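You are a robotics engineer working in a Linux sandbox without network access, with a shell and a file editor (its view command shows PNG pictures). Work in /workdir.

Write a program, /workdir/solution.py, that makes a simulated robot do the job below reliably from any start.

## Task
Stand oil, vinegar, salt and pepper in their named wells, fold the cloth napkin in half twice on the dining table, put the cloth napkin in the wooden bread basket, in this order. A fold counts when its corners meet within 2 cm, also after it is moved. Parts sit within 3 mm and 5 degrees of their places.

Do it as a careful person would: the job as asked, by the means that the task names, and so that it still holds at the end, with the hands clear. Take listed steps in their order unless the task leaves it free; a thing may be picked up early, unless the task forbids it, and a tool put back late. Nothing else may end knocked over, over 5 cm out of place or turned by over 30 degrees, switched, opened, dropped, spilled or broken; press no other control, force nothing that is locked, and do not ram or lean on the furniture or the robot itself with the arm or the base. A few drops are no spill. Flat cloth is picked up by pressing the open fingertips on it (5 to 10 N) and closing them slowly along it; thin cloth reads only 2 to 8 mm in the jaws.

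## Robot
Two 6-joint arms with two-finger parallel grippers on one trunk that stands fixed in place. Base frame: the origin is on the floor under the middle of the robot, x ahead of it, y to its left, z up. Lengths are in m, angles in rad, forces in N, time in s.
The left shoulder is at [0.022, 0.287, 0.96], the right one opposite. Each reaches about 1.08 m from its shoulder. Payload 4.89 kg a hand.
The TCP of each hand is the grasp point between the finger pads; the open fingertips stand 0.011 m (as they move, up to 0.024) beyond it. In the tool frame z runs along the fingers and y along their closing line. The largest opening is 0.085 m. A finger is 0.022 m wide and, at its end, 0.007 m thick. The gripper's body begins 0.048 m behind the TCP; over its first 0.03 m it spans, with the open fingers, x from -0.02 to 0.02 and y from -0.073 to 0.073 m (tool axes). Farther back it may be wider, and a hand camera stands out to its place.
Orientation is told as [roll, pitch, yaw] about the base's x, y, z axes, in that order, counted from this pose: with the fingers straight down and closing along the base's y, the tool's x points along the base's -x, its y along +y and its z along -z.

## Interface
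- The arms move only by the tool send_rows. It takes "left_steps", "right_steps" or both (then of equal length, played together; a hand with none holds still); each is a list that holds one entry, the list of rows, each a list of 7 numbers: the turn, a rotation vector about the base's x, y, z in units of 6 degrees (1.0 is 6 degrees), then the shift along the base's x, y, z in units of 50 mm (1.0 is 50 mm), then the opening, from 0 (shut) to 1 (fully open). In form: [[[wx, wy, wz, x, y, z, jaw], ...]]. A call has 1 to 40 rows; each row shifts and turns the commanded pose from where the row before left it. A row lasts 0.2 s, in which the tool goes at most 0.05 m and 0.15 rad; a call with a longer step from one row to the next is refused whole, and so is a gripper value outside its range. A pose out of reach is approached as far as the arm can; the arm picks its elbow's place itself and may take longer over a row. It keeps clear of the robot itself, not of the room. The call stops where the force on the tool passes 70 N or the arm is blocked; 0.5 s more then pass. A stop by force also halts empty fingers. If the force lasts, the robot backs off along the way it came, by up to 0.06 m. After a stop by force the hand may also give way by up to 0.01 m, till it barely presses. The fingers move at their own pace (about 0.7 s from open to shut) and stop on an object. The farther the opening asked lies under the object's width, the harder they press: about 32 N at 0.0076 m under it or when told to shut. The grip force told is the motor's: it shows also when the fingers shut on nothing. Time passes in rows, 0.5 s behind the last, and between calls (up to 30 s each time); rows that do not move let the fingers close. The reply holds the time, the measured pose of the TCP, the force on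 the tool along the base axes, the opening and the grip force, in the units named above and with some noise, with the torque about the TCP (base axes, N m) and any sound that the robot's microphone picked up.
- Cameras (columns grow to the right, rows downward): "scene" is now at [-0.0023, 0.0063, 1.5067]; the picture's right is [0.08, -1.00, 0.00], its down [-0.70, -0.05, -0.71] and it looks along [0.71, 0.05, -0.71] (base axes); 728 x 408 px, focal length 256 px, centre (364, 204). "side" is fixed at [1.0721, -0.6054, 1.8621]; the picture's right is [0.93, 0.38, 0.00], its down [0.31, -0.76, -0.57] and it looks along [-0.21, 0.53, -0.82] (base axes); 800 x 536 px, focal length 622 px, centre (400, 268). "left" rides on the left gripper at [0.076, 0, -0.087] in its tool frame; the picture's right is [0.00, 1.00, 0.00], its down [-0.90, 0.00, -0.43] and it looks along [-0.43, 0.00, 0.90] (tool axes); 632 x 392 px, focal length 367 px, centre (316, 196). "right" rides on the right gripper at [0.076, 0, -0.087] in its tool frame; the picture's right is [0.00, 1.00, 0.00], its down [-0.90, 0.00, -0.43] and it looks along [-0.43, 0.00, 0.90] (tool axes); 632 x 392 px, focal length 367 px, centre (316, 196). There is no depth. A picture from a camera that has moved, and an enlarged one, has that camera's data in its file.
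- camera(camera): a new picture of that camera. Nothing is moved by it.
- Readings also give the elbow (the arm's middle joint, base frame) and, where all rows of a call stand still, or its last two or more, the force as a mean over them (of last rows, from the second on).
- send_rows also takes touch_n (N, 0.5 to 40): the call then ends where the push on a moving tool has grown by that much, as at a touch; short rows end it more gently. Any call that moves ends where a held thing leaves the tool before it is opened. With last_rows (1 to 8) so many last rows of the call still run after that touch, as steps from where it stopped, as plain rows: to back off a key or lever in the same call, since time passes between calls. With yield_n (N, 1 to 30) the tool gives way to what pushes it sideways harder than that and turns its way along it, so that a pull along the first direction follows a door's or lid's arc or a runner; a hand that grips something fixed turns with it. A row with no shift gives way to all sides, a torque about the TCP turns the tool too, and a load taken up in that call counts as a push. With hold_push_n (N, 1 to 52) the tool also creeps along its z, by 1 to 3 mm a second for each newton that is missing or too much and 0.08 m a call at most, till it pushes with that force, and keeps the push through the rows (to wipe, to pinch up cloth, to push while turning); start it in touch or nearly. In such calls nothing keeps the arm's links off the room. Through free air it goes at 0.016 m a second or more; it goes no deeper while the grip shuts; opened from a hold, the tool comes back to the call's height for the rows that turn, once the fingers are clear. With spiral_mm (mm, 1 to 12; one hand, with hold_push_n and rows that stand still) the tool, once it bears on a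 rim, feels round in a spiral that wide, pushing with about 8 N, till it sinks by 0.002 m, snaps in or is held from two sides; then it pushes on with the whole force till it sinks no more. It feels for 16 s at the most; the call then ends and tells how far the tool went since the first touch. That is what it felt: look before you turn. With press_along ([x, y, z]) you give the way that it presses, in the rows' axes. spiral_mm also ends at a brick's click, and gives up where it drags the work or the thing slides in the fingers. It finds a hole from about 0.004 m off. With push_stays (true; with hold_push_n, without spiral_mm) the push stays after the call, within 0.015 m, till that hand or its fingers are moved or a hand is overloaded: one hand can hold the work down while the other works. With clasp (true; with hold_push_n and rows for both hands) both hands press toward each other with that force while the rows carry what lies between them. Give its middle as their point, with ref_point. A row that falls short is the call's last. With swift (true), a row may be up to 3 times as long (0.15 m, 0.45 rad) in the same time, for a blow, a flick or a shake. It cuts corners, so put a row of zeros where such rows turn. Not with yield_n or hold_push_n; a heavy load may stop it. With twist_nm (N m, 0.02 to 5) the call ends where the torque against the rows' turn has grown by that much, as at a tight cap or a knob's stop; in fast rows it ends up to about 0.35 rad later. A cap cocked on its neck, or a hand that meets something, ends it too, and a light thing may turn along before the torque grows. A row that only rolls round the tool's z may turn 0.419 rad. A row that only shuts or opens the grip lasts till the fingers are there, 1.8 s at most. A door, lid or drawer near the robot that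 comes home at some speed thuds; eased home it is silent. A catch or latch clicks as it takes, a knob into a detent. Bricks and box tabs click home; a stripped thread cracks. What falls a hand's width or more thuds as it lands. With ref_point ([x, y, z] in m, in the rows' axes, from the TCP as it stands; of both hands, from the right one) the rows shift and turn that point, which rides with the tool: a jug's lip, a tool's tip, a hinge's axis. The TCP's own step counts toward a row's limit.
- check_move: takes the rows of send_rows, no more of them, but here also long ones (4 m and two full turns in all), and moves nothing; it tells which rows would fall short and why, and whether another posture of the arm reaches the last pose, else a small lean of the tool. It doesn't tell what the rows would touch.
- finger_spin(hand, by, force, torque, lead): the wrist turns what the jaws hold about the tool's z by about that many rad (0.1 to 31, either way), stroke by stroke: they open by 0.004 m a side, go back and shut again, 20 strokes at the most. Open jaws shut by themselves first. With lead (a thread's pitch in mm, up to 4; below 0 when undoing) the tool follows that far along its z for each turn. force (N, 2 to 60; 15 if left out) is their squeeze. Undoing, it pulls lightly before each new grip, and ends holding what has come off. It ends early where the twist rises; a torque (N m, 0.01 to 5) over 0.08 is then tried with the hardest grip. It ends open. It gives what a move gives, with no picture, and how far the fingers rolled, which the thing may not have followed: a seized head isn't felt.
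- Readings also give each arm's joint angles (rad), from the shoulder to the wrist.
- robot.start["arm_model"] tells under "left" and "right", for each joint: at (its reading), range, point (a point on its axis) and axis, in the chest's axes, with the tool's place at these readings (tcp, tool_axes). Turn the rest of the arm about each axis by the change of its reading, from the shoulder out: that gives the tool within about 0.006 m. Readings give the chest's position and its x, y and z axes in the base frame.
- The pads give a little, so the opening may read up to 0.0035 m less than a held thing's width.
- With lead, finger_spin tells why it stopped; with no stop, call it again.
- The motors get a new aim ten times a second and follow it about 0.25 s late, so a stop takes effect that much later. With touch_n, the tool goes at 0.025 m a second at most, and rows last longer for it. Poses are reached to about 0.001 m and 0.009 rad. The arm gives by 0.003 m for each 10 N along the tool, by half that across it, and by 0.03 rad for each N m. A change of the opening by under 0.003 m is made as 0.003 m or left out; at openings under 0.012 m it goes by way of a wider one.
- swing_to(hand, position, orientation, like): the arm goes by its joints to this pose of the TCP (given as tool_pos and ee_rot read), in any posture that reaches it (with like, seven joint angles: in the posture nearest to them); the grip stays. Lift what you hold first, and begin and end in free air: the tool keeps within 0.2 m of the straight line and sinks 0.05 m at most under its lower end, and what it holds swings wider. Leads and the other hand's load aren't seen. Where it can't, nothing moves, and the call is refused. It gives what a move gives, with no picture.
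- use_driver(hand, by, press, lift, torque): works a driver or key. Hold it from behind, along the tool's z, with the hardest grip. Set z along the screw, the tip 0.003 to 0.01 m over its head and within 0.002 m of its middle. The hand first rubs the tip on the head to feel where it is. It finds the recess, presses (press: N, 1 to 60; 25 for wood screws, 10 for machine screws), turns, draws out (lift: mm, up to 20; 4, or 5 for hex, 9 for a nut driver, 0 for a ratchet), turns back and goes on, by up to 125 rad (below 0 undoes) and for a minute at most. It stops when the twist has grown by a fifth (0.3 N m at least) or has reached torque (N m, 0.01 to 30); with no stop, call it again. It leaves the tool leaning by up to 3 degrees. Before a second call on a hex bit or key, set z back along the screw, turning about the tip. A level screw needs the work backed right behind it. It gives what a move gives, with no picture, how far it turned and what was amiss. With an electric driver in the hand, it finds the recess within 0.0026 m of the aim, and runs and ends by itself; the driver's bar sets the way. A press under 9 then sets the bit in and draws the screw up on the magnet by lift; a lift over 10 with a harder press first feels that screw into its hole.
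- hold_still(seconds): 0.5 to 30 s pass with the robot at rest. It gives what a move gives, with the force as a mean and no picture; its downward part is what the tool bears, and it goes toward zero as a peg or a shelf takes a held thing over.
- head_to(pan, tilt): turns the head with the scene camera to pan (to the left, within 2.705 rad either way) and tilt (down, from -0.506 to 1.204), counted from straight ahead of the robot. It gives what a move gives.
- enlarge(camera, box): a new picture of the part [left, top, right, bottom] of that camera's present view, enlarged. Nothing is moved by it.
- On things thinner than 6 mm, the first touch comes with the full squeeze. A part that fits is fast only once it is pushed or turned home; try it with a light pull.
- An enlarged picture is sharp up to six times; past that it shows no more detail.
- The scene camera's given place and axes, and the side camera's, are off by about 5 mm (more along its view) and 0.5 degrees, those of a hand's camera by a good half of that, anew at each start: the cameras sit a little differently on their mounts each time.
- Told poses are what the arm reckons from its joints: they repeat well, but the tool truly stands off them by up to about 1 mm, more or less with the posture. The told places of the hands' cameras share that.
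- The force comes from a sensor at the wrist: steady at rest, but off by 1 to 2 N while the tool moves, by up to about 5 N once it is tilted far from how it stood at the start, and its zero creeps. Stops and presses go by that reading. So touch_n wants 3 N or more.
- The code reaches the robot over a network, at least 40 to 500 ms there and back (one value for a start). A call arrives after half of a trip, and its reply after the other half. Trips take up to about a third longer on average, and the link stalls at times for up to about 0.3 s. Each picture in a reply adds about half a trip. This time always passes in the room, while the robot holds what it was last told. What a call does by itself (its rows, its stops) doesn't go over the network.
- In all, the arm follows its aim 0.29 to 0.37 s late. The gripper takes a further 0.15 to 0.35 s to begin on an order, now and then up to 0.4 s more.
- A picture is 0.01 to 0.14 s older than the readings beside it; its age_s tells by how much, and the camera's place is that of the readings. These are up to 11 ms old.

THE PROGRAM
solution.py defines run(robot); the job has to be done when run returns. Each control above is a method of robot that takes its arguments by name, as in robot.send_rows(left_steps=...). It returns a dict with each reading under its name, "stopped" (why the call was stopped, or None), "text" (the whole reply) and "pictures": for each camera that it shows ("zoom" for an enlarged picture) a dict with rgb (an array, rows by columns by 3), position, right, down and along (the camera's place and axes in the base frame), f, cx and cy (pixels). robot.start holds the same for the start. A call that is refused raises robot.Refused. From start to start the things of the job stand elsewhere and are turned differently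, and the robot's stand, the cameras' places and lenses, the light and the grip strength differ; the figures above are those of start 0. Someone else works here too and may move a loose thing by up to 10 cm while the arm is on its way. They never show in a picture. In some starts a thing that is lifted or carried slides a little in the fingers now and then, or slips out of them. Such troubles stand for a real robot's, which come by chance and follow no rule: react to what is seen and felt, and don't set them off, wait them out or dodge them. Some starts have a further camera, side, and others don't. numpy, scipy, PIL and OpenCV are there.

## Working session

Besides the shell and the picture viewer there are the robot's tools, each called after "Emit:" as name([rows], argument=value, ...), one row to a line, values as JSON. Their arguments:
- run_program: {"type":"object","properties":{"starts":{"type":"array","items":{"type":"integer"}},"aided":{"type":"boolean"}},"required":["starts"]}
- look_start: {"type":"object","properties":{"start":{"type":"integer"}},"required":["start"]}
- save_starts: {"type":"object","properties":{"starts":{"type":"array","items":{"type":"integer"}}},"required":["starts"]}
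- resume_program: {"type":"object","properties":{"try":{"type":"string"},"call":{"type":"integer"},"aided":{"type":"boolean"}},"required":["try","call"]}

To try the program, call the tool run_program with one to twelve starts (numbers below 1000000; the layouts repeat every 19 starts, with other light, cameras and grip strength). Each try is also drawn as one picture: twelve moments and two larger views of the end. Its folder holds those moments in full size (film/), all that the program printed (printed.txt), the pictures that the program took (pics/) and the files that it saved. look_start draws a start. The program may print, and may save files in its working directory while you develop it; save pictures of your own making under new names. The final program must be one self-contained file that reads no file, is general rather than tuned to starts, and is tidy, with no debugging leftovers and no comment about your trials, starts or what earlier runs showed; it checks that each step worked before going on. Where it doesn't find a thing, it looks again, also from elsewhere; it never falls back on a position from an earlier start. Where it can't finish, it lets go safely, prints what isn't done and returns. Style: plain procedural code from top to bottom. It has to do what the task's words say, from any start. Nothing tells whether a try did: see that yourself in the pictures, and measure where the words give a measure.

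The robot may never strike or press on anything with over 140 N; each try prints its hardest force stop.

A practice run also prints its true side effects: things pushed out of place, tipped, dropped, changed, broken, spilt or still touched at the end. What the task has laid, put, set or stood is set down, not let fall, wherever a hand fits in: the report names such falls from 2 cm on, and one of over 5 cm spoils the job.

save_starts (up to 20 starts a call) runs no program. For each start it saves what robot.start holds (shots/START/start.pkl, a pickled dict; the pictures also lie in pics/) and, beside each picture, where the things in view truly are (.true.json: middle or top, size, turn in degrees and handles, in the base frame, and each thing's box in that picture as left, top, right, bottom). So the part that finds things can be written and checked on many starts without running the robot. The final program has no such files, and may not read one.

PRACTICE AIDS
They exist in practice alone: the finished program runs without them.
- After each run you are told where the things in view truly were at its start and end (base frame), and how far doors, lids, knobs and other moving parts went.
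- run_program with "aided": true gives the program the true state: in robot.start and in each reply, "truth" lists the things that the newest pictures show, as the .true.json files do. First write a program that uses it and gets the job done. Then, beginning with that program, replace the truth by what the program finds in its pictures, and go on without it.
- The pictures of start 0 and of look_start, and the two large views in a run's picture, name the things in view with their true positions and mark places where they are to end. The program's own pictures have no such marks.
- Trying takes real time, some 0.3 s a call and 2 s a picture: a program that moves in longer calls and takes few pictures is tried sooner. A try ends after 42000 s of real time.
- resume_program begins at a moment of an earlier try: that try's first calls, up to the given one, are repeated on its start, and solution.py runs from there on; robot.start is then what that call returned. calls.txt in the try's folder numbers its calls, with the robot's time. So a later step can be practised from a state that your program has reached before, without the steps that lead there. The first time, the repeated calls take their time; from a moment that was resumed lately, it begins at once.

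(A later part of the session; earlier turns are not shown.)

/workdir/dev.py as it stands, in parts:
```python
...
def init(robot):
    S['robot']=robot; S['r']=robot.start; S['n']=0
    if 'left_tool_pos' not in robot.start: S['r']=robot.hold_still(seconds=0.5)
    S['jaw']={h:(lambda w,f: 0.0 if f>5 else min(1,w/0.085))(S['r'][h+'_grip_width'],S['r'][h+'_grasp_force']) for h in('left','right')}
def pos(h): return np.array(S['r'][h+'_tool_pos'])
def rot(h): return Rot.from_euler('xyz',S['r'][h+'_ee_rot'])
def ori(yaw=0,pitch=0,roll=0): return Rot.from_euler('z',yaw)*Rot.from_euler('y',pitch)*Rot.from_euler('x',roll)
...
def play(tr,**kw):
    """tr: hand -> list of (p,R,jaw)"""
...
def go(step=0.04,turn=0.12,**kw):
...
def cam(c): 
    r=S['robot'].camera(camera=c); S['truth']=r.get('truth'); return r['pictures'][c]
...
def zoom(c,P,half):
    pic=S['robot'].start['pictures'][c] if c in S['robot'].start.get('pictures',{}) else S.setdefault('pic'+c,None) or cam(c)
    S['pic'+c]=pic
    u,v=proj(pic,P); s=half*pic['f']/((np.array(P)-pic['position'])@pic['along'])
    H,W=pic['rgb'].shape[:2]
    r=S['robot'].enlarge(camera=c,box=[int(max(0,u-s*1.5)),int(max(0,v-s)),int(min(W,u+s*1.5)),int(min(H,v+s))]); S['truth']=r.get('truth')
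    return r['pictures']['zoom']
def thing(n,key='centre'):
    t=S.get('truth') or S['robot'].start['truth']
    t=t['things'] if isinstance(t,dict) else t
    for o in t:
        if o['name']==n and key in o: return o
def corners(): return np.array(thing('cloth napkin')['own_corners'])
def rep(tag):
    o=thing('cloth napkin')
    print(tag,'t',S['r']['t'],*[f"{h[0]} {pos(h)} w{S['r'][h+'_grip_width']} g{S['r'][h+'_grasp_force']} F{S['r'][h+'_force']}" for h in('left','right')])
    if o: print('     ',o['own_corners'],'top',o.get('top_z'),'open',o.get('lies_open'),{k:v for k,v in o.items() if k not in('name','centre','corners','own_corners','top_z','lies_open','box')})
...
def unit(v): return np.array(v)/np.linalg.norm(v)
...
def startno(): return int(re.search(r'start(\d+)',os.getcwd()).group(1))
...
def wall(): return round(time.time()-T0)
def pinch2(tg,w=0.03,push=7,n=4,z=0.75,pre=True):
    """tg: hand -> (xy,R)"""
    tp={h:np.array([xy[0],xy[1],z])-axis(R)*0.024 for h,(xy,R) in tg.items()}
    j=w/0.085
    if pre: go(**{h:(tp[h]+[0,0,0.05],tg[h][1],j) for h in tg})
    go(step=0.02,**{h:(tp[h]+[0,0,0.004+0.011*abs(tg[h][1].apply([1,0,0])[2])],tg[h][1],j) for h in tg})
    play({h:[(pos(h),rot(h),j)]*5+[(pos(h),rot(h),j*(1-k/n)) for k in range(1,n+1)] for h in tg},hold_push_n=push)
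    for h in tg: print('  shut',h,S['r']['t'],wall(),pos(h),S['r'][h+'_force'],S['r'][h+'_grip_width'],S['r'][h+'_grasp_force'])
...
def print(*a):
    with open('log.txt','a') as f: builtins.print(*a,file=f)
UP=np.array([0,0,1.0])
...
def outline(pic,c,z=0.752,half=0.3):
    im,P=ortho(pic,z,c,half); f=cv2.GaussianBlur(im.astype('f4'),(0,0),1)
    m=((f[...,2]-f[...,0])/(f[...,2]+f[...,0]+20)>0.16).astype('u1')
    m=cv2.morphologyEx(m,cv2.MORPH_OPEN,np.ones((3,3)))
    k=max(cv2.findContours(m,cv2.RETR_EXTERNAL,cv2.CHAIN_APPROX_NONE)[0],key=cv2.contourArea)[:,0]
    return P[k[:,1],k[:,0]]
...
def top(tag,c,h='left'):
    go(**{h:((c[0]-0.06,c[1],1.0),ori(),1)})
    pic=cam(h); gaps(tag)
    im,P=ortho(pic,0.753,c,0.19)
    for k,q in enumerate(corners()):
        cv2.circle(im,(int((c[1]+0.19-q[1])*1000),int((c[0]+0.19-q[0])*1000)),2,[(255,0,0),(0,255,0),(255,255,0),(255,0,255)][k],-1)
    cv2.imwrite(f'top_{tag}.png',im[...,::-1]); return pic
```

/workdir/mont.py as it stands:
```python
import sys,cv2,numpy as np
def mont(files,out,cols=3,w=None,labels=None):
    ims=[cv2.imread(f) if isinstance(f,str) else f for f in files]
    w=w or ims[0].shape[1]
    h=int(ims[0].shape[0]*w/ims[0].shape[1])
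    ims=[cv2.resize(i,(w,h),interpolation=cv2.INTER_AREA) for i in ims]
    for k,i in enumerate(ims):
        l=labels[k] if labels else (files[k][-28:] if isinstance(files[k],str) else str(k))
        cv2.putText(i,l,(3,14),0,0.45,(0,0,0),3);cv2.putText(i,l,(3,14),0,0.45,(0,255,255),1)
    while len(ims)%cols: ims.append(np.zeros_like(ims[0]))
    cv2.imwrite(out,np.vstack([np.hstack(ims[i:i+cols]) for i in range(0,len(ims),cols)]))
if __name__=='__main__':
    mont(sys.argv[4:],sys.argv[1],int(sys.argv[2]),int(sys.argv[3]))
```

Emit:
run_program(starts=[0,7,8,10,11,13,14,17], aided=true)

```text
start 0: the program ran to its end; ended at 69 s after 39 calls; force stops 0; side effects: none; picture: runs/005_start0/film.png
truly, at the start (base frame, m): oil cruet middle [0.925, -0.285, 0.816], turned 0.0 degrees; vinegar cruet middle [0.85, -0.195, 0.816], turned 0.0 degrees; salt cellar middle [0.925, -0.195, 0.803], turned 0.0 degrees; pepper pot middle [0.85, -0.285, 0.803], turned 0.0 degrees; cloth napkin middle [0.821, 0.051, 0.751], its own corners [[0.686, -0.125, 0.751], [0.985, -0.085, 0.751], [0.952, 0.217, 0.751], [0.651, 0.177, 0.751]], 100% lying open; dining table top [1.0, 0.05, 0.75], turned 0.0 degrees; wooden bread basket top [0.824, 0.378, 0.754], turned -54.0 degrees; cruet stand middle [0.72, -0.24, 0.779], turned -90.0 degrees; wooden bread basket middle [0.824, 0.378, 0.77], turned -54.0 degrees
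truly, at the end (base frame, m): oil cruet middle [0.925, -0.285, 0.816], turned 0.0 degrees; vinegar cruet middle [0.85, -0.195, 0.816], turned 0.0 degrees; salt cellar middle [0.925, -0.195, 0.803], turned 0.0 degrees; pepper pot middle [0.85, -0.285, 0.803], turned 0.0 degrees; cloth napkin middle [0.818, 0.364, 0.762], its own corners [[0.918, 0.372, 0.76], [0.895, 0.368, 0.755], [0.924, 0.351, 0.77], [0.909, 0.355, 0.755]], 24% lying open; dining table top [1.0, 0.05, 0.75], turned 0.0 degrees; wooden bread basket top [0.824, 0.378, 0.754], turned -54.0 degrees; wooden bread basket middle [0.824, 0.378, 0.77], turned -54.0 degrees; cruet stand middle [0.72, -0.24, 0.779], turned -90.0 degrees; cruet board middle [0.8, -0.24, 0.758], turned -90.0 degrees; blue gym shorts middle [0.82, 0.748, 0.785], its own corners (two of the hem, then the upper outer ends) [[0.851, 0.791, 0.755], [0.753, 0.771, 0.755], [0.754, 0.809, 0.774], [0.83, 0.858, 0.756]], the middle of its top edge [0.734, 0.746, 0.807], 21% lying open; shallow washing basket middle [0.81, 0.74, 0.772], turned 0.0 degrees
truly, parts that move: green mailer right front ear turns from 90 (shut) to 0 (open) degrees: -0 at the start, -0 to -0 on the way, -0 at the end; green mailer front wall turns from 90 (shut) to 0 (open) degrees: 0 at the start, 0 to 0 on the way, 0 at the end; green mailer left front ear turns from 90 (shut) to 0 (open) degrees: -0 at the start, -0 to -0 on the way, -0 at the end

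start 7: the program ran to its end; ended at 73 s after 39 calls; force stops 0; side effects: none; picture: runs/005_start7/film.png
truly, at the start (base frame, m): oil cruet middle [0.925, -0.285, 0.816], turned 0.0 degrees; vinegar cruet middle [0.85, -0.195, 0.816], turned 0.0 degrees; salt cellar middle [0.925, -0.195, 0.803], turned 0.0 degrees; pepper pot middle [0.85, -0.285, 0.803], turned 0.0 degrees; cloth napkin middle [0.821, 0.051, 0.751], its own corners [[0.686, -0.125, 0.751], [0.985, -0.085, 0.751], [0.952, 0.217, 0.751], [0.651, 0.177, 0.751]], 100% lying open; dining table top [1.0, 0.05, 0.75], turned 0.0 degrees; wooden bread basket top [0.778, 0.388, 0.754], turned -64.0 degrees; cruet stand middle [0.72, -0.24, 0.779], turned -90.0 degrees; cruet board middle [0.8, -0.24, 0.758], turned -90.0 degrees
truly, at the end (base frame, m): oil cruet middle [0.925, -0.285, 0.816], turned 0.0 degrees; vinegar cruet middle [0.85, -0.195, 0.816], turned 0.0 degrees; salt cellar middle [0.925, -0.195, 0.803], turned 0.0 degrees; pepper pot middle [0.85, -0.285, 0.803], turned 0.0 degrees; cloth napkin middle [0.766, 0.379, 0.764], its own corners [[0.844, 0.39, 0.757], [0.826, 0.378, 0.755], [0.871, 0.373, 0.756], [0.856, 0.401, 0.755]], 24% lying open; dining table top [1.0, 0.05, 0.75], turned 0.0 degrees; wooden bread basket top [0.778, 0.388, 0.754], turned -64.0 degrees; wooden bread basket middle [0.778, 0.388, 0.77], turned -64.0 degrees; cruet stand middle [0.72, -0.24, 0.779], turned -90.0 degrees; cruet board middle [0.8, -0.24, 0.758], turned -90.0 degrees; blue gym shorts middle [0.82, 0.748, 0.785], its own corners (two of the hem, then the upper outer ends) [[0.851, 0.791, 0.755], [0.753, 0.771, 0.755], [0.754, 0.809, 0.774], [0.83, 0.858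, 0.756]], the middle of its top edge [0.734, 0.746, 0.807], 21% lying open; shallow washing basket middle [0.81, 0.74, 0.772], turned 0.0 degrees
truly, parts that move: green mailer right front ear turns from 90 (shut) to 0 (open) degrees: -0 at the start, -0 to -0 on the way, -0 at the end; green mailer front wall turns from 90 (shut) to 0 (open) degrees: 0 at the start, 0 to 0 on the way, 0 at the end; green mailer left front ear turns from 90 (shut) to 0 (open) degrees: -0 at the start, -0 to -0 on the way, -0 at the end

start 8: the program ran to its end; ended at 68 s after 39 calls; force stops 0; side effects: none; picture: runs/005_start8/film.png
truly, at the start (base frame, m): oil cruet middle [0.925, -0.285, 0.816], turned 0.0 degrees; vinegar cruet middle [0.85, -0.195, 0.816], turned 0.0 degrees; salt cellar middle [0.925, -0.195, 0.803], turned 0.0 degrees; pepper pot middle [0.85, -0.285, 0.803], turned 0.0 degrees; cloth napkin middle [0.821, 0.051, 0.751], its own corners [[0.686, -0.125, 0.751], [0.985, -0.085, 0.751], [0.952, 0.217, 0.751], [0.651, 0.177, 0.751]], 100% lying open; dining table top [1.0, 0.05, 0.75], turned 0.0 degrees; wooden bread basket top [0.781, 0.388, 0.754], turned -119.0 degrees; cruet stand middle [0.72, -0.24, 0.779], turned -90.0 degrees; cruet board middle [0.8, -0.24, 0.758], turned -90.0 degrees
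truly, at the end (base frame, m): oil cruet middle [0.925, -0.285, 0.816], turned 0.0 degrees; vinegar cruet middle [0.85, -0.195, 0.816], turned 0.0 degrees; salt cellar middle [0.925, -0.195, 0.803], turned 0.0 degrees; pepper pot middle [0.85, -0.285, 0.803], turned 0.0 degrees; cloth napkin middle [0.749, 0.346, 0.775], its own corners [[0.661, 0.238, 0.758], [0.768, 0.276, 0.755], [0.866, 0.407, 0.755], [0.709, 0.237, 0.776]], 26% lying open; dining table top [1.0, 0.05, 0.75], turned 0.0 degrees; wooden bread basket top [0.781, 0.388, 0.754], turned -119.0 degrees; wooden bread basket middle [0.781, 0.388, 0.77], turned -119.0 degrees; cruet stand middle [0.72, -0.24, 0.779], turned -90.0 degrees; cruet board middle [0.8, -0.24, 0.758], turned -90.0 degrees; blue gym shorts middle [0.82, 0.748, 0.785], its own corners (two of the hem, then the upper outer ends) [[0.851, 0.791, 0.755], [0.753, 0.771, 0.755], [0.754, 0.809, 0.774], [0.83, 0.858, 0.756]], the middle of its top edge [0.734, 0.746, 0.807], 21% lying open; shallow washing basket middle [0.81, 0.74, 0.772], turned 0.0 degrees
truly, parts that move: green mailer right front ear turns from 90 (shut) to 0 (open) degrees: -0 at the start, -0 to -0 on the way, -0 at the end; green mailer front wall turns from 90 (shut) to 0 (open) degrees: 0 at the start, 0 to 0 on the way, 0 at the end; green mailer left front ear turns from 90 (shut) to 0 (open) degrees: -0 at the start, -0 to -0 on the way, -0 at the end

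start 10: the program ran to its end; ended at 75 s after 39 calls; force stops 0; side effects: none; picture: runs/005_start10/film.png
truly, at the start (base frame, m): oil cruet middle [0.925, -0.285, 0.816], turned 0.0 degrees; vinegar cruet middle [0.85, -0.195, 0.816], turned 0.0 degrees; salt cellar middle [0.925, -0.195, 0.803], turned 0.0 degrees; pepper pot middle [0.85, -0.285, 0.803], turned 0.0 degrees; cloth napkin middle [0.821, 0.051, 0.751], its own corners [[0.686, -0.125, 0.751], [0.985, -0.085, 0.751], [0.952, 0.217, 0.751], [0.651, 0.177, 0.751]], 100% lying open; dining table top [1.0, 0.05, 0.75], turned 0.0 degrees; wooden bread basket top [0.746, 0.381, 0.754], turned -83.0 degrees; cruet stand middle [0.72, -0.24, 0.779], turned -90.0 degrees; cruet board middle [0.8, -0.24, 0.758], turned -90.0 degrees; wooden bread basket middle [0.746, 0.381, 0.77], turned -83.0 degrees
truly, at the end (base frame, m): oil cruet middle [0.925, -0.285, 0.816], turned 0.0 degrees; vinegar cruet middle [0.85, -0.195, 0.816], turned 0.0 degrees; salt cellar middle [0.925, -0.195, 0.803], turned 0.0 degrees; pepper pot middle [0.85, -0.285, 0.803], turned 0.0 degrees; cloth napkin middle [0.737, 0.378, 0.762], its own corners [[0.808, 0.325, 0.765], [0.789, 0.329, 0.755], [0.83, 0.32, 0.772], [0.814, 0.31, 0.755]], 26% lying open; dining table top [1.0, 0.05, 0.75], turned 0.0 degrees; wooden bread basket top [0.746, 0.381, 0.754], turned -83.0 degrees; wooden bread basket middle [0.746, 0.381, 0.77], turned -83.0 degrees; cruet stand middle [0.72, -0.24, 0.779], turned -90.0 degrees; cruet board middle [0.8, -0.24, 0.758], turned -90.0 degrees; blue gym shorts middle [0.82, 0.748, 0.785], its own corners (two of the hem, then the upper outer ends) [[0.851,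 0.791, 0.755], [0.753, 0.771, 0.755], [0.754, 0.809, 0.774], [0.83, 0.858, 0.756]], the middle of its top edge [0.734, 0.746, 0.807], 21% lying open; shallow washing basket middle [0.81, 0.74, 0.772], turned 0.0 degrees
truly, parts that move: green mailer right front ear turns from 90 (shut) to 0 (open) degrees: -0 at the start, -0 to -0 on the way, -0 at the end; green mailer front wall turns from 90 (shut) to 0 (open) degrees: 0 at the start, 0 to 0 on the way, 0 at the end; green mailer left front ear turns from 90 (shut) to 0 (open) degrees: -0 at the start, -0 to -0 on the way, -0 at the end

start 11: the program ran to its end; ended at 81 s after 39 calls; force stops 0; side effects: none; picture: runs/005_start11/film.png
truly, at the start (base frame, m): oil cruet middle [0.925, -0.285, 0.816], turned 0.0 degrees; vinegar cruet middle [0.85, -0.195, 0.816], turned 0.0 degrees; salt cellar middle [0.925, -0.195, 0.803], turned 0.0 degrees; pepper pot middle [0.85, -0.285, 0.803], turned 0.0 degrees; cloth napkin middle [0.821, 0.051, 0.751], its own corners [[0.686, -0.125, 0.751], [0.985, -0.085, 0.751], [0.952, 0.217, 0.751], [0.651, 0.177, 0.751]], 100% lying open; dining table top [1.0, 0.05, 0.75], turned 0.0 degrees; wooden bread basket top [0.82, 0.366, 0.754], turned -85.0 degrees; wooden bread basket middle [0.82, 0.366, 0.77], turned -85.0 degrees; cruet stand middle [0.72, -0.24, 0.779], turned -90.0 degrees; cruet board middle [0.8, -0.24, 0.758], turned -90.0 degrees
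truly, at the end (base frame, m): oil cruet middle [0.925, -0.285, 0.816], turned 0.0 degrees; vinegar cruet middle [0.85, -0.195, 0.816], turned 0.0 degrees; salt cellar middle [0.925, -0.195, 0.803], turned 0.0 degrees; pepper pot middle [0.85, -0.285, 0.803], turned 0.0 degrees; cloth napkin middle [0.8, 0.35, 0.765], its own corners [[0.795, 0.294, 0.756], [0.86, 0.332, 0.754], [0.898, 0.297, 0.755], [0.853, 0.3, 0.755]], 23% lying open; dining table top [1.0, 0.05, 0.75], turned 0.0 degrees; wooden bread basket top [0.82, 0.366, 0.754], turned -85.0 degrees; wooden bread basket middle [0.82, 0.366, 0.77], turned -85.0 degrees; cruet stand middle [0.72, -0.24, 0.779], turned -90.0 degrees; cruet board middle [0.8, -0.24, 0.758], turned -90.0 degrees; blue gym shorts middle [0.82, 0.748, 0.785], its own corners (two of the hem, then the upper outer ends) [[0.851, 0.791, 0.755], [0.753, 0.771, 0.755], [0.754, 0.809, 0.774], [0.83, 0.858, 0.756]], the middle of its top edge [0.734, 0.746, 0.807], 21% lying open; shallow washing basket middle [0.81, 0.74, 0.772], turned 0.0 degrees
truly, parts that move: green mailer right front ear turns from 90 (shut) to 0 (open) degrees: -0 at the start, -0 to -0 on the way, -0 at the end; green mailer front wall turns from 90 (shut) to 0 (open) degrees: 0 at the start, 0 to 0 on the way, 0 at the end; green mailer left front ear turns from 90 (shut) to 0 (open) degrees: -0 at the start, -0 to -0 on the way, -0 at the end

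start 13: the program ran to its end; ended at 75 s after 39 calls; force stops 0; side effects: none; picture: runs/005_start13/film.png
truly, at the start (base frame, m): oil cruet middle [0.925, -0.285, 0.816], turned 0.0 degrees; vinegar cruet middle [0.85, -0.195, 0.816], turned 0.0 degrees; salt cellar middle [0.925, -0.195, 0.803], turned 0.0 degrees; pepper pot middle [0.85, -0.285, 0.803], turned 0.0 degrees; cloth napkin middle [0.821, 0.051, 0.751], its own corners [[0.686, -0.125, 0.751], [0.985, -0.085, 0.751], [0.952, 0.217, 0.751], [0.651, 0.177, 0.751]], 100% lying open; dining table top [1.0, 0.05, 0.75], turned 0.0 degrees; wooden bread basket top [0.745, 0.385, 0.754], turned -87.0 degrees; wooden bread basket middle [0.745, 0.385, 0.77], turned -87.0 degrees; cruet stand middle [0.72, -0.24, 0.779], turned -90.0 degrees
truly, at the end (base frame, m): oil cruet middle [0.925, -0.285, 0.816], turned 0.0 degrees; vinegar cruet middle [0.85, -0.195, 0.816], turned 0.0 degrees; salt cellar middle [0.925, -0.195, 0.803], turned 0.0 degrees; pepper pot middle [0.85, -0.285, 0.803], turned 0.0 degrees; cloth napkin middle [0.732, 0.375, 0.761], its own corners [[0.801, 0.332, 0.758], [0.776, 0.363, 0.755], [0.822, 0.317, 0.762], [0.833, 0.324, 0.755]], 26% lying open; dining table top [1.0, 0.05, 0.75], turned 0.0 degrees; wooden bread basket top [0.745, 0.385, 0.754], turned -87.0 degrees; wooden bread basket middle [0.745, 0.385, 0.77], turned -87.0 degrees; cruet stand middle [0.72, -0.24, 0.779], turned -90.0 degrees; cruet board middle [0.8, -0.24, 0.758], turned -90.0 degrees; blue gym shorts middle [0.82, 0.748, 0.785], its own corners (two of the hem, then the upper outer ends) [[0.851, 0.791, 0.755], [0.753, 0.771, 0.755], [0.754, 0.809, 0.774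], [0.83, 0.858, 0.756]], the middle of its top edge [0.734, 0.746, 0.807], 21% lying open; shallow washing basket middle [0.81, 0.74, 0.772], turned 0.0 degrees
truly, parts that move: green mailer right front ear turns from 90 (shut) to 0 (open) degrees: -0 at the start, -0 to -0 on the way, -0 at the end; green mailer front wall turns from 90 (shut) to 0 (open) degrees: 0 at the start, 0 to 0 on the way, 0 at the end; green mailer left front ear turns from 90 (shut) to 0 (open) degrees: -0 at the start, -0 to -0 on the way, -0 at the end

start 14: the program ran to its end; ended at 82 s after 39 calls; force stops 0; side effects: none; picture: runs/005_start14/film.png
truly, at the start (base frame, m): oil cruet middle [0.925, -0.285, 0.816], turned 0.0 degrees; vinegar cruet middle [0.85, -0.195, 0.816], turned 0.0 degrees; salt cellar middle [0.925, -0.195, 0.803], turned 0.0 degrees; pepper pot middle [0.85, -0.285, 0.803], turned 0.0 degrees; cloth napkin middle [0.821, 0.051, 0.751], its own corners [[0.686, -0.125, 0.751], [0.985, -0.085, 0.751], [0.952, 0.217, 0.751], [0.651, 0.177, 0.751]], 100% lying open; dining table top [1.0, 0.05, 0.75], turned 0.0 degrees; wooden bread basket top [0.768, 0.347, 0.754], turned -93.0 degrees; cruet stand middle [0.72, -0.24, 0.779], turned -90.0 degrees; cruet board middle [0.8, -0.24, 0.758], turned -90.0 degrees
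truly, at the end (base frame, m): oil cruet middle [0.925, -0.285, 0.816], turned 0.0 degrees; vinegar cruet middle [0.85, -0.195, 0.816], turned 0.0 degrees; salt cellar middle [0.925, -0.195, 0.803], turned 0.0 degrees; pepper pot middle [0.85, -0.285, 0.803], turned 0.0 degrees; cloth napkin middle [0.75, 0.349, 0.763], its own corners [[0.83, 0.307, 0.758], [0.81, 0.317, 0.756], [0.835, 0.285, 0.768], [0.827, 0.289, 0.754]], 24% lying open; dining table top [1.0, 0.05, 0.75], turned 0.0 degrees; wooden bread basket top [0.768, 0.347, 0.754], turned -93.0 degrees; wooden bread basket middle [0.768, 0.347, 0.77], turned -93.0 degrees; cruet stand middle [0.72, -0.24, 0.779], turned -90.0 degrees; cruet board middle [0.8, -0.24, 0.758], turned -90.0 degrees
truly, parts that move: green mailer right front ear turns from 90 (shut) to 0 (open) degrees: -0 at the start, -0 to -0 on the way, -0 at the end; green mailer front wall turns from 90 (shut) to 0 (open) degrees: 0 at the start, 0 to 0 on the way, 0 at the end; green mailer left front ear turns from 90 (shut) to 0 (open) degrees: -0 at the start, -0 to -0 on the way, -0 at the end

start 17: the program ran to its end; ended at 69 s after 39 calls; force stops 0; side effects: none; picture: runs/005_start17/film.png
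truly, at the start (base frame, m): oil cruet middle [0.925, -0.285, 0.816], turned 0.0 degrees; vinegar cruet middle [0.85, -0.195, 0.816], turned 0.0 degrees; salt cellar middle [0.925, -0.195, 0.803], turned 0.0 degrees; pepper pot middle [0.85, -0.285, 0.803], turned 0.0 degrees; cloth napkin middle [0.821, 0.051, 0.751], its own corners [[0.686, -0.125, 0.751], [0.985, -0.085, 0.751], [0.952, 0.217, 0.751], [0.651, 0.177, 0.751]], 100% lying open; dining table top [1.0, 0.05, 0.75], turned 0.0 degrees; wooden bread basket top [0.799, 0.374, 0.754], turned -114.0 degrees; cruet stand middle [0.72, -0.24, 0.779], turned -90.0 degrees; cruet board middle [0.8, -0.24, 0.758], turned -90.0 degrees
truly, at the end (base frame, m): oil cruet middle [0.925, -0.285, 0.816], turned 0.0 degrees; vinegar cruet middle [0.85, -0.195, 0.816], turned 0.0 degrees; salt cellar middle [0.925, -0.195, 0.803], turned 0.0 degrees; pepper pot middle [0.85, -0.285, 0.803], turned 0.0 degrees; cloth napkin middle [0.793, 0.374, 0.762], its own corners [[0.842, 0.3, 0.754], [0.835, 0.326, 0.755], [0.854, 0.291, 0.769], [0.843, 0.286, 0.755]], 24% lying open; dining table top [1.0, 0.05, 0.75], turned 0.0 degrees; wooden bread basket top [0.799, 0.374, 0.754], turned -114.0 degrees; wooden bread basket middle [0.799, 0.374, 0.77], turned -114.0 degrees; cruet stand middle [0.72, -0.24, 0.779], turned -90.0 degrees; cruet board middle [0.8, -0.24, 0.758], turned -90.0 degrees; blue gym shorts middle [0.82, 0.748, 0.785], its own corners (two of the hem, then the upper outer ends) [[0.851, 0.791, 0.755], [0.753, 0.771, 0.755], [0.754, 0.809, 0.774], [0.83, 0.858, 0.756]], the middle of its top edge [0.734, 0.746, 0.807], 21% lying open; shallow washing basket middle [0.81, 0.74, 0.772], turned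 0.0 degrees
truly, parts that move: green mailer right front ear turns from 90 (shut) to 0 (open) degrees: -0 at the start, -0 to -0 on the way, -0 at the end; green mailer front wall turns from 90 (shut) to 0 (open) degrees: 0 at the start, 0 to 0 on the way, 0 at the end; green mailer left front ear turns from 90 (shut) to 0 (open) degrees: -0 at the start, -0 to -0 on the way, -0 at the end
```

```bash
cd /workdir; for s in 0 7 8 10 11 13 14 17; do echo "== $s"; grep -E "^\(|GAP|wall|stopped" runs/005_start$s/log.txt; grep shut runs/005_start$s/log.txt | awk '{printf "%s/%s ", $(NF-1),$NF}'; echo; done; python3 mont.py my/a.png 6 330 $(for s in 0 7 8 10 11 13 14 17; do ls runs/005_start$s/top_*.png; done)
```

```text
== 0
(0.03, 0.003, 'A', 0.036, 0.004, 0.045)
GAP 1 NR-FR [15  3] NL-FL [ 1 -2] FL-FR [-32 301] NL-NR [-46 296] top 0.765 max 303
GAP 2 NR-FR [18  4] NL-FL [-22 -37] FL-FR [21 42] NL-NR [-19   1] top 0.778 max 47
GAP 3 NR-FR [23  4] NL-FL [-15   4] FL-FR [ 29 -17] NL-NR [ -9 -17] top 0.783 max 34
wall 806
0.0081/5.0 0.0075/7.3 0.0055/29.4 0.0032/31.5 
== 7
(0.03, 0.003, 'B', 0.045, 0.004, 0.045)
GAP 1 NR-FR [13  2] NL-FL [ 4 -3] FL-FR [-29 302] NL-NR [-38 297] top 0.764 max 303
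GAP 2 NR-FR [17  4] NL-FL [ 3 -5] FL-FR [39 16] NL-NR [25  7] top 0.772 max 43
GAP 3 NR-FR [18 12] NL-FL [-15  28] FL-FR [45 -5] NL-NR [12 11] top 0.781 max 45
wall 872
0.0075/6.7 0.0075/5.0 0.0029/9.7 0.0036/35.0 
== 8
(0.036, 0.003, 'A', 0.045, 0.004, 0.055)
GAP 1 NR-FR [0 5] NL-FL [-27  -7] FL-FR [-26 303] NL-NR [-53 291] top 0.766 max 304
GAP 2 NR-FR [4 6] NL-FL [ -62 -152] FL-FR [ 53 151] NL-NR [-13  -7] top 0.772 max 164
GAP 3 NR-FR [-107  -38] NL-FL [-157 -170] FL-FR [ 98 131] NL-NR [48 -1] top 0.81 max 266
wall 802
0.0061/32.8 0.0019/21.6 0.0029/7.8 0.0024/36.7 
== 10
(0.036, 0.003, 'B', 0.036, -0.004, 0.045)
GAP 1 NR-FR [10  5] NL-FL [-14  -5] FL-FR [-35 301] NL-NR [-59 291] top 0.768 max 303
GAP 2 NR-FR [13  6] NL-FL [ -8 -21] FL-FR [10 76] NL-NR [-11  49] top 0.787 max 77
GAP 3 NR-FR [19 -4] NL-FL [-16 -10] FL-FR [41 -9] NL-NR [  6 -15] top 0.786 max 42
wall 880
0.0064/22.7 0.002/19.1 0.0024/19.0 0.0036/29.7 
== 11
(0.03, -0.004, 'A', 0.045, -0.005, 0.055)
GAP 1 NR-FR [-49  -6] NL-FL [-46 -12] FL-FR [-30 302] NL-NR [-27 296] top 0.769 max 309
GAP 2 NR-FR [-58  -4] NL-FL [-49 -57] FL-FR [15 71] NL-NR [24 18] top 0.778 max 105
GAP 3 NR-FR [-65 -38] NL-FL [-45   3] FL-FR [ 38 -35] NL-NR [58  6] top 0.789 max 103
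wall 1000
0.0015/41.7 0.0072/6.9 0.0029/9.3 0.0076/23.3 
== 13
(0.03, -0.004, 'B', 0.055, 0.006, 0.04)
GAP 1 NR-FR [12  2] NL-FL [ 1 -4] FL-FR [-30 302] NL-NR [-41 296] top 0.769 max 303
GAP 2 NR-FR [19  1] NL-FL [ 31 -54] FL-FR [ 7 69] NL-NR [19 14] top 0.792 max 69
GAP 3 NR-FR [ 25 -31] NL-FL [11  7] FL-FR [ 46 -46] NL-NR [32 -8] top 0.783 max 69
wall 904
0.008/2.3 0.008/2.9 0.0032/25.5 0.0032/25.4 
== 14
(0.042, 0.008, 'B', 0.045, 0.004, 0.06)
GAP 1 NR-FR [14 11] NL-FL [-12  -9] FL-FR [-31 303] NL-NR [-57 283] top 0.767 max 305
GAP 2 NR-FR [21 10] NL-FL [-1 -5] FL-FR [35  8] NL-NR [13 -7] top 0.772 max 36
GAP 3 NR-FR [ 20 -10] NL-FL [-8  4] FL-FR [ 25 -32] NL-NR [ -3 -18] top 0.787 max 41
wall 1046
0.0024/15.1 0.002/10.0 0.0036/6.5 0.0068/5.0 
== 17
(0.036, 0.01, 'B', 0.055, -0.005, 0.05)
GAP 1 NR-FR [13  4] NL-FL [ 1 -1] FL-FR [-31 302] NL-NR [-43 297] top 0.764 max 304
GAP 2 NR-FR [16  3] NL-FL [  3 -12] FL-FR [35 18] NL-NR [22  3] top 0.768 max 39
GAP 3 NR-FR [  7 -26] NL-FL [-11  -5] FL-FR [ 19 -35] NL-NR [  1 -14] top 0.787 max 41
wall 834
0.0064/25.0 0.0064/21.6 0.0045/3.6 0.0035/30.4 
```

View /workdir/my/a.png

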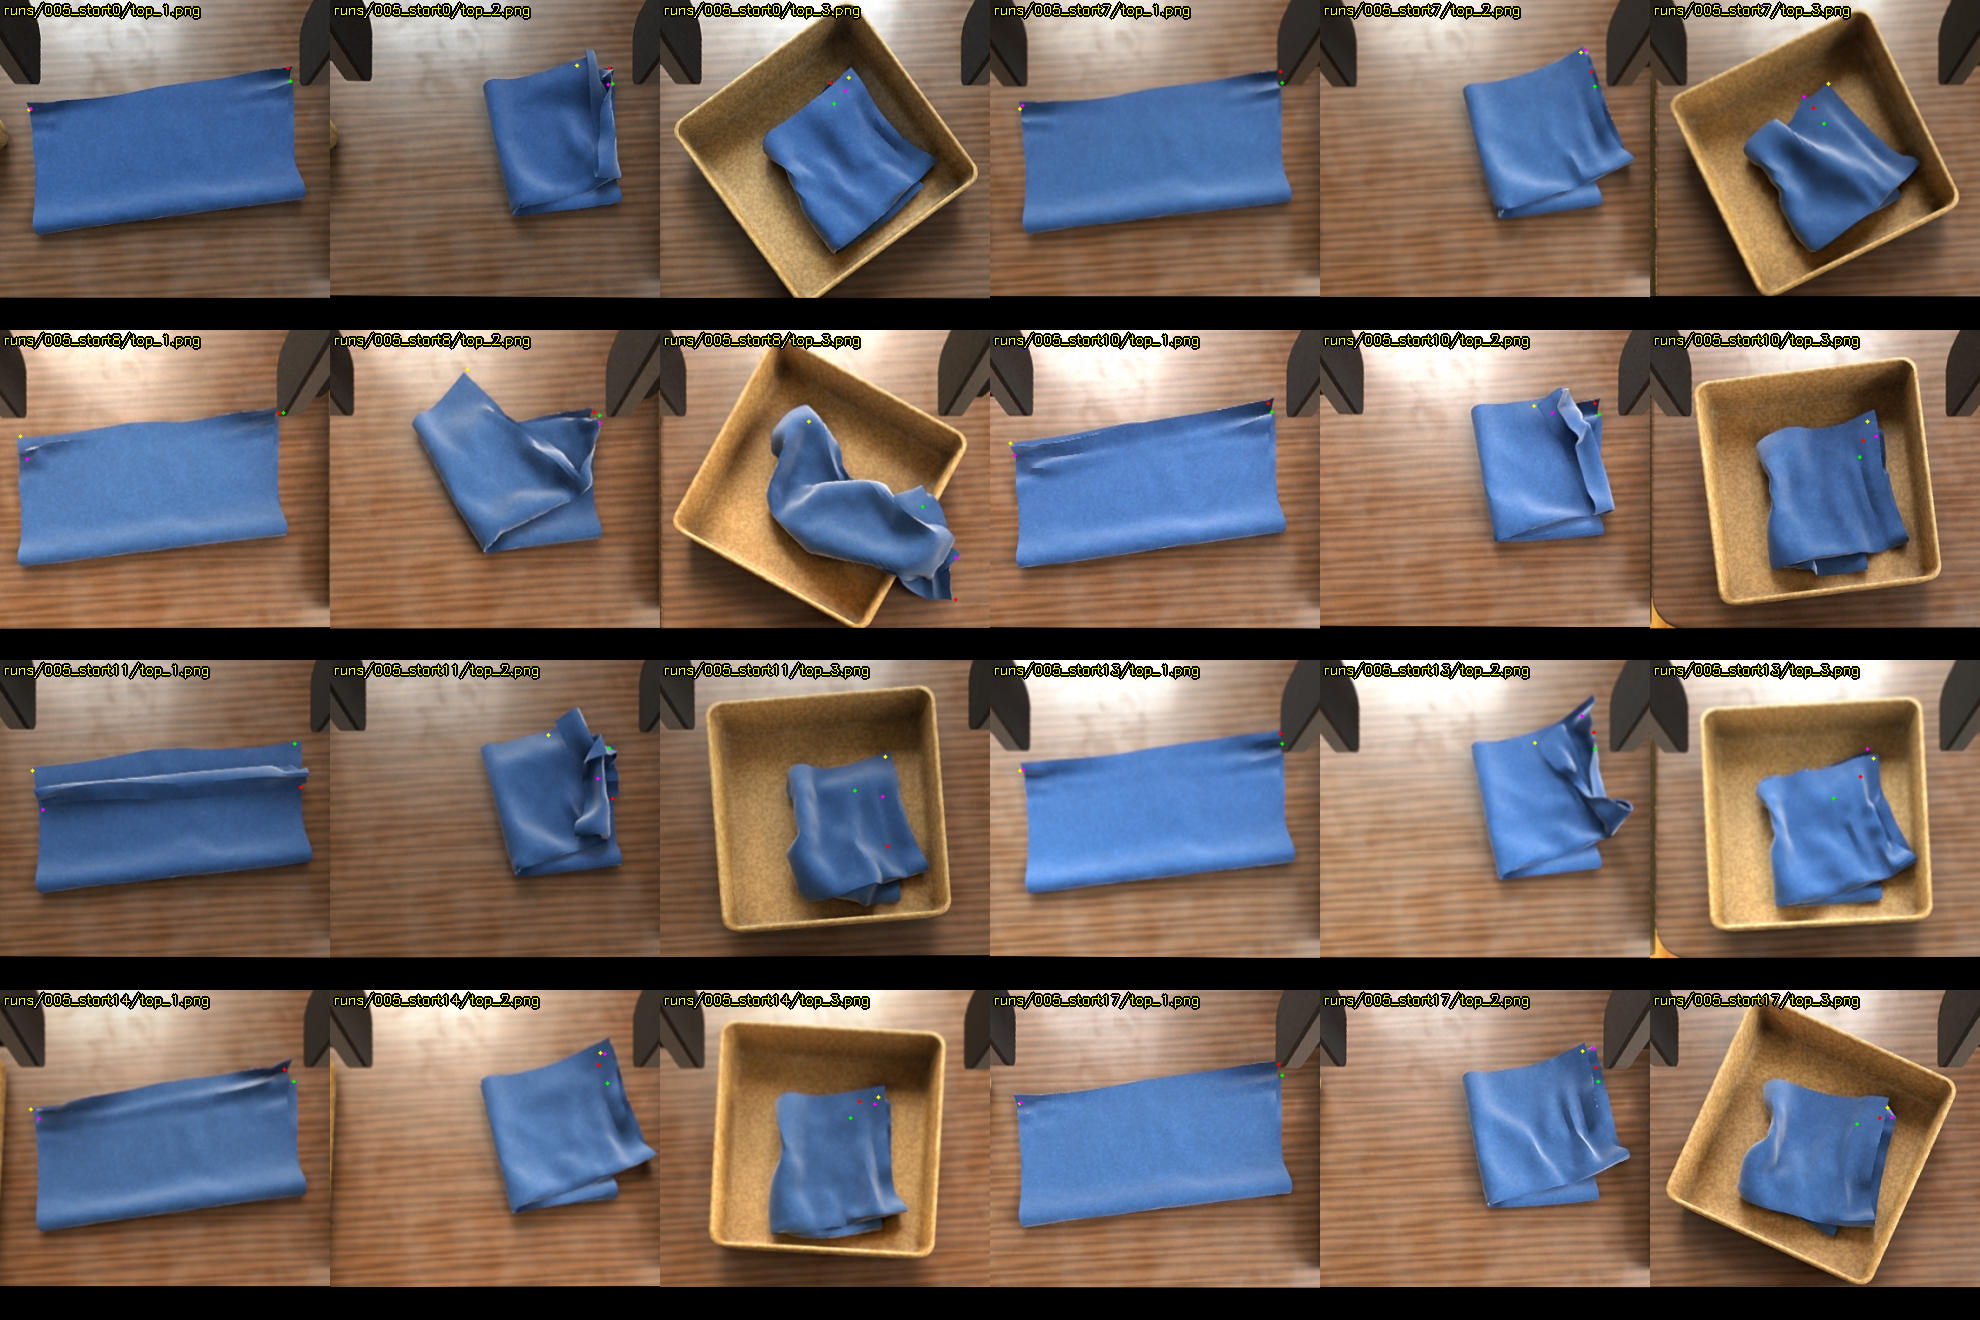

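```bash
cd /workdir
cut -c1-220 runs/005_start17/log.txt | sed -n '4,24p'; ls runs/005_start17/pics | grep png | tr '\n' ' '; python3 mont.py my/a.png 5 400 $(ls runs/005_start17/pics/*.png | grep -v /000_ | sed -n '2,3p;5,7p;9,12p') runs/005_start8/pics/$(ls runs/005_start8/pics | grep png| grep -v 000_ | sed -n 5p)
```

```text
dragged t 12.2 l [0.5567 0.1521 0.7834] w0.0064 g21.9 F[0.0, -0.9, -0.3] r [ 0.5881 -0.1262  0.7833] w0.0064 g24.3 F[0.2, 1.1, 0.4]
      [[0.588, -0.137, 0.759], [0.864, -0.102, 0.751], [0.831, 0.201, 0.751], [0.554, 0.164, 0.758]] top 0.768 open 0.98 {}
end1 t 15.8 l [0.8026 0.185  0.7797] w0.0064 g22.1 F[-0.1, -0.7, 0.7] r [ 0.8324 -0.094   0.7788] w0.0064 g24.4 F[-0.3, 0.5, 0.7]
      [[0.832, -0.105, 0.755], [0.861, -0.101, 0.751], [0.83, 0.2, 0.751], [0.799, 0.196, 0.754]] top 0.766 open 0.49 {}
GAP 1 NR-FR [13  4] NL-FL [ 1 -1] FL-FR [-31 302] NL-NR [-43 297] top 0.764 max 304
fold1 t 24.9 l [0.7095 0.0458 1.0003] w0.0851 g0.1 F[0.0, -0.2, -0.4] r [ 0.5993 -0.3504  1.0505] w0.0851 g0.0 F[0.5, 0.3, 0.4]
      [[0.874, -0.098, 0.759], [0.861, -0.102, 0.751], [0.83, 0.2, 0.751], [0.831, 0.199, 0.763]] top 0.764 open 0.52 {}
edges [0.752 0.199 0.752] [ 0.815 -0.1    0.752]
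  shut left 37.1 381 [0.7569 0.1663 0.7756] [0.6, -0.1, 7.9] 0.0045 3.6
end2 t 40.9 l [ 0.8058 -0.0348  0.779 ] w0.0029 g29.8 F[-0.6, -0.2, 1.1] r [ 0.5992 -0.3505  1.0506] w0.0851 g0.0 F[0.6, 0.4, 0.8]
      [[0.869, -0.079, 0.758], [0.854, -0.082, 0.751], [0.868, -0.001, 0.753], [0.87, 0.004, 0.764]] top 0.778 open 0.26 {}
GAP 2 NR-FR [16  3] NL-FL [  3 -12] FL-FR [35 18] NL-NR [22  3] top 0.768 max 39
fold2 t 47.5 l [0.71   0.0455 1.    ] w0.0848 g0.0 F[0.0, -0.2, -0.4] r [ 0.5994 -0.3506  1.0504] w0.0851 g0.1 F[-0.1, 0.1, -0.2]
      [[0.87, -0.082, 0.756], [0.854, -0.085, 0.751], [0.889, -0.067, 0.765], [0.892, -0.079, 0.752]] top 0.768 open 0.29 {}
edges [0.799 0.059 0.752] [ 0.804 -0.104  0.752]
  shut left 55.0 610 [0.802  0.0381 0.7763] [0.1, -0.3, 6.9] 0.0035 30.4
lifted t 57.4 l [0.8017 0.0383 0.9525] w0.0035 g30.0 F[-0.3, -0.1, -0.4] r [ 0.5994 -0.3507  1.0505] w0.0851 g0.1 F[0.1, 0.6, 0.1]
      [[0.861, 0.043, 0.822], [0.853, 0.062, 0.822], [0.88, 0.028, 0.837], [0.878, 0.046, 0.821]] top 0.952 open 0.08 {}
laid t 63.2 l [0.8139 0.4056 0.7866] w0.0035 g29.8 F[-0.1, -0.7, 0.2] r [ 0.5994 -0.3508  1.0505] w0.0851 g0.1 F[0.3, 0.1, 0.1]
      [[0.842, 0.3, 0.755], [0.835, 0.326, 0.755], [0.854, 0.292, 0.768], [0.843, 0.286, 0.755]] top 0.786 open 0.23 {}
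GAP 3 NR-FR [  7 -26] NL-FL [-11  -5] FL-FR [ 19 -35] NL-NR [  1 -14] top 0.787 max 41
000_left.png 000_right.png 000_scene.png 000_side.png 008_zoom.png 010_right.png 011_left.png 018_left.png 023_left.png 025_left.png 026_zoom.png 031_left.png 037_left.png 039_zoom.png 043_zoom.png 048_left.png 049_zoom.png 
```

View /workdir/my/a.png

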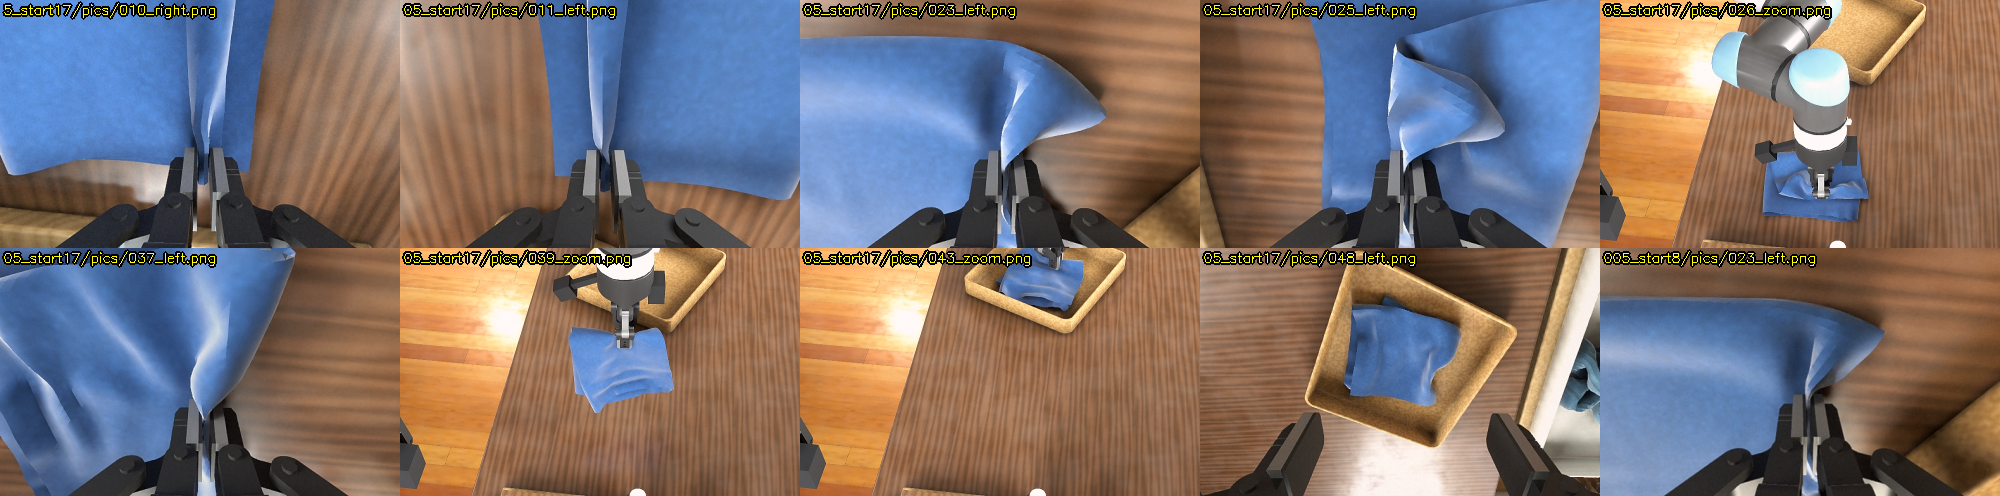

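```bash
cd /workdir; cat > solution.py <<'E'
import sys; sys.path.insert(0,'/workdir')
from dev import *
# gap1 | w2 gap2 lat2 | transfer edge, w3, gap3, lat3
PAR={0:(7,30,3,72,'open',40,-8,72),7:(4,30,3,42,'open',40,-8,40),8:(10,30,3,15,'spine',45,4,72),10:(7,30,-4,72,'spine',40,-8,72),
     11:(4,30,-4,42,'open',34,-6,20),13:(10,30,-4,15,'open',50,-10,55),14:(7,36,10,72,'open',45,4,55),17:(7,36,10,42,'spine',50,-15,55),
     1:(4,36,10,15,'open',34,4,40),2:(10,40,3,55,'open',50,-20,55),3:(7,40,-5,30,'spine',36,4,72),9:(7,26,0,55,'open',30,-10,55)}
def release(hs,d,h0):
    n=int(round((h0+0.012)/0.008))
    R={h:rot(h) for h in hs}; ax=np.cross(d,UP)
    def at(h,s,j,tilt):
        Q=Rot.from_rotvec(ax*tilt)*R[h]; tip=pos(h)-UP*0.0245+d*s
        return (tip+Rot.from_rotvec(ax*tilt).apply(d*j*0.0425+UP*0.0235)+UP*(0.001+0.007*np.sin(tilt)),Q,j)
    play({h:[at(h,0,0.125*k,0) for k in range(1,5)]+[at(h,0.008*k,0.5,min(0.3,0.06*k)) for k in range(1,n+1)] for h in hs})
    go(step=0.03,**{h:(pos(h)+UP*0.09,rot(h),None) for h in hs})
def fold(hs,ends,l,zend):
    p0={h:pos(h) for h in hs}
    ts=np.linspace(0,np.pi,15)[1:]
    play({h:[(p0[h]+(np.array([*ends[h][:2],zend])-p0[h])*(1-np.cos(t))/2+UP*0.8*l*np.sin(t),rot(h),0) for t in ts] for h in hs})
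def run(robot):
    init(robot); V=startno(); print(PAR[V]); gap1,w2,gap2,lat2,T,w3,gap3,lat3=[x/1000 if type(x)==int else x for x in PAR[V]]; w1=0.034
    c=corners(); NR,FR,FL,NL=c; bk=thing('wooden bread basket','yaw')
    u=unit(FR+FL-NR-NL); v=np.array([-u[1],u[0],0]); yaw=np.arctan2(u[1],u[0])
    Z=lambda: zoom('side',(0.75,0.12,0.79),0.22)
    R={'right':ori(yaw-np.pi/2),'left':ori(yaw+np.pi/2)}; H=list(R)
    g={'right':NR+u*(w1/2-gap1)+v*0.012,'left':NL+u*(w1/2-gap1)-v*0.012}; h1=w1-gap1
    go(**{h:([g[h][0]-0.03,g[h][1],0.95],R[h],w1/0.085) for h in g})
    pinch2({h:(g[h],R[h]) for h in g},w=w1)
    play({h:[(pos(h)+UP*0.008,R[h],0)]+[(pos(h)+UP*0.012-u*0.105*k/6,R[h],0) for k in range(1,7)] for h in H})
    cam('left'); NR,FR,FL,NL=corners(); rep('dragged')
    ends={'right':FR-u*(h1+0.015)+v*0.009,'left':FL-u*(h1+0.006)-v*0.010}
    fold(H,ends,0.15-h1,0.779); cam('right'); cam('left'); rep('end1')
    release(H,u,h1)
    go(right=((0.6,-0.35,1.05),ori(),1),left=((0.7,0.05,1.0),ori(),1))
    mid=np.array([0.77,0.045,0.75]); pic=top('1',mid); rep('fold1')
    def edge(pic,lat):
        P=outline(pic,mid); s=P@u; t=P@v; out=[]
        for sg in (1,-1):
            side=sg*t>np.max(sg*t)-0.04
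            far=np.percentile(s[side],95); near=P[side&(abs(s-(far-lat))<0.004)]; q=near[np.argmax(sg*near@v)]
            out.append(q+u*(far-lat-q@u))
        return out
    a,b=edge(pic,lat2); print('edges',a,b); FR0=corners()[1]
    h2=w2-gap2; Rl=ori(yaw)
    pinch2({'left':(a-v*(w2/2-gap2),Rl)},w=w2); cam('left'); b=b+corners()[1]-FR0
    fold(['left'],{'left':b+v*(h2+0.003)},0.15-h2,0.782); cam('left'); Z(); rep('end2')
    release(['left'],-v,h2)
    pic=top('2',mid); rep('fold2')
    a,b=edge(pic,lat3); print('edges',a,b); h3=w3-gap3; l=np.linalg.norm(a-b)
    sg=1 if T=='spine' else -1
    pinch2({'left':((a if sg>0 else b)-sg*v*(w3/2-gap3),Rl)},w=w3); cam('left')
    B=np.array(bk.get('centre',bk.get('top'))); B[2]=0.754; by=(np.radians(bk['yaw'])+np.pi/4)%(np.pi/2)-np.pi/4
    d=sg*np.array([-np.sin(by),np.cos(by),0]); Rb=ori(by); Bg=B+np.array([np.cos(by),np.sin(by),0])*(0.072-lat3)
    go(step=0.025,left=(pos('left')+UP*0.18,Rl,0)); Z(); rep('lifted')
    p1=Bg+d*(l/2-h3+0.008)+UP*0.032
    if sg>0:
        go(step=0.03,left=(Bg-d*0.16+UP*(0.024+0.165),Rb,0))
        play({'left':[(Bg+d*s+UP*(0.024+z),Rb,0) for s,z in [(-0.16,0.14),(-0.15,0.12),(-0.13,0.11),(-0.11,0.1),(-0.09,0.09),(-0.07,0.08),(-0.05,0.07),(-0.03,0.058),(-0.01,0.045),(0.005,0.03),(0.02,0.02)]]+[(p1,Rb,0)]})
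    else:
        go(step=0.03,left=(Bg-d*0.075+UP*(0.024+0.175),Rb,0))
        p0=Bg-d*0.075+UP*(0.024+l-h3+0.015)
        play({'left':[(pos('left')*0.5+p0*0.5,Rb,0)]+[(p0+(p1-p0)*k/10,Rb,0) for k in range(11)]})
    Z(); rep('laid')
    p=pos('left')-UP*0.003; j=(w3+0.004)/0.085
    play({'left':[(p,Rb,0)]*3+[(p+d*j*0.0425*k/4,Rb,j*k/4) for k in range(1,5)]},hold_push_n=3)
    go(step=0.03,left=(pos('left')+UP*0.1,Rb,None))
    top('3',B); rep('final'); print('wall',wall())
E
cat > res.sh <<'E'
#!/bin/bash
cd /workdir; for d in $(ls -d runs/$1_* | sort -V); do echo "== ${d#*start} $(head -1 $d/log.txt) $(grep shut $d/log.txt | awk '{printf "%.1f/%d ", 1000*$(NF-1),$NF}') $(grep -E 'stopped' $d/log.txt | cut -c1-80)"; grep GAP $d/log.txt | sed -e 's/GAP 1\(.*\)FL-FR.*top/1\1/' -e 's/max 3..$//' -e 's/GAP//' -e 's/\[ */[/g' -e 's/  */ /g'| tr '\n' '|'; echo; done
python3 mont.py my/a.png ${2:-9} ${3:-220} $(for d in $(ls -d runs/$1_* | sort -V); do ls $d/top_*.png; done)
E
chmod +x res.sh
```

```text
(no output)
```

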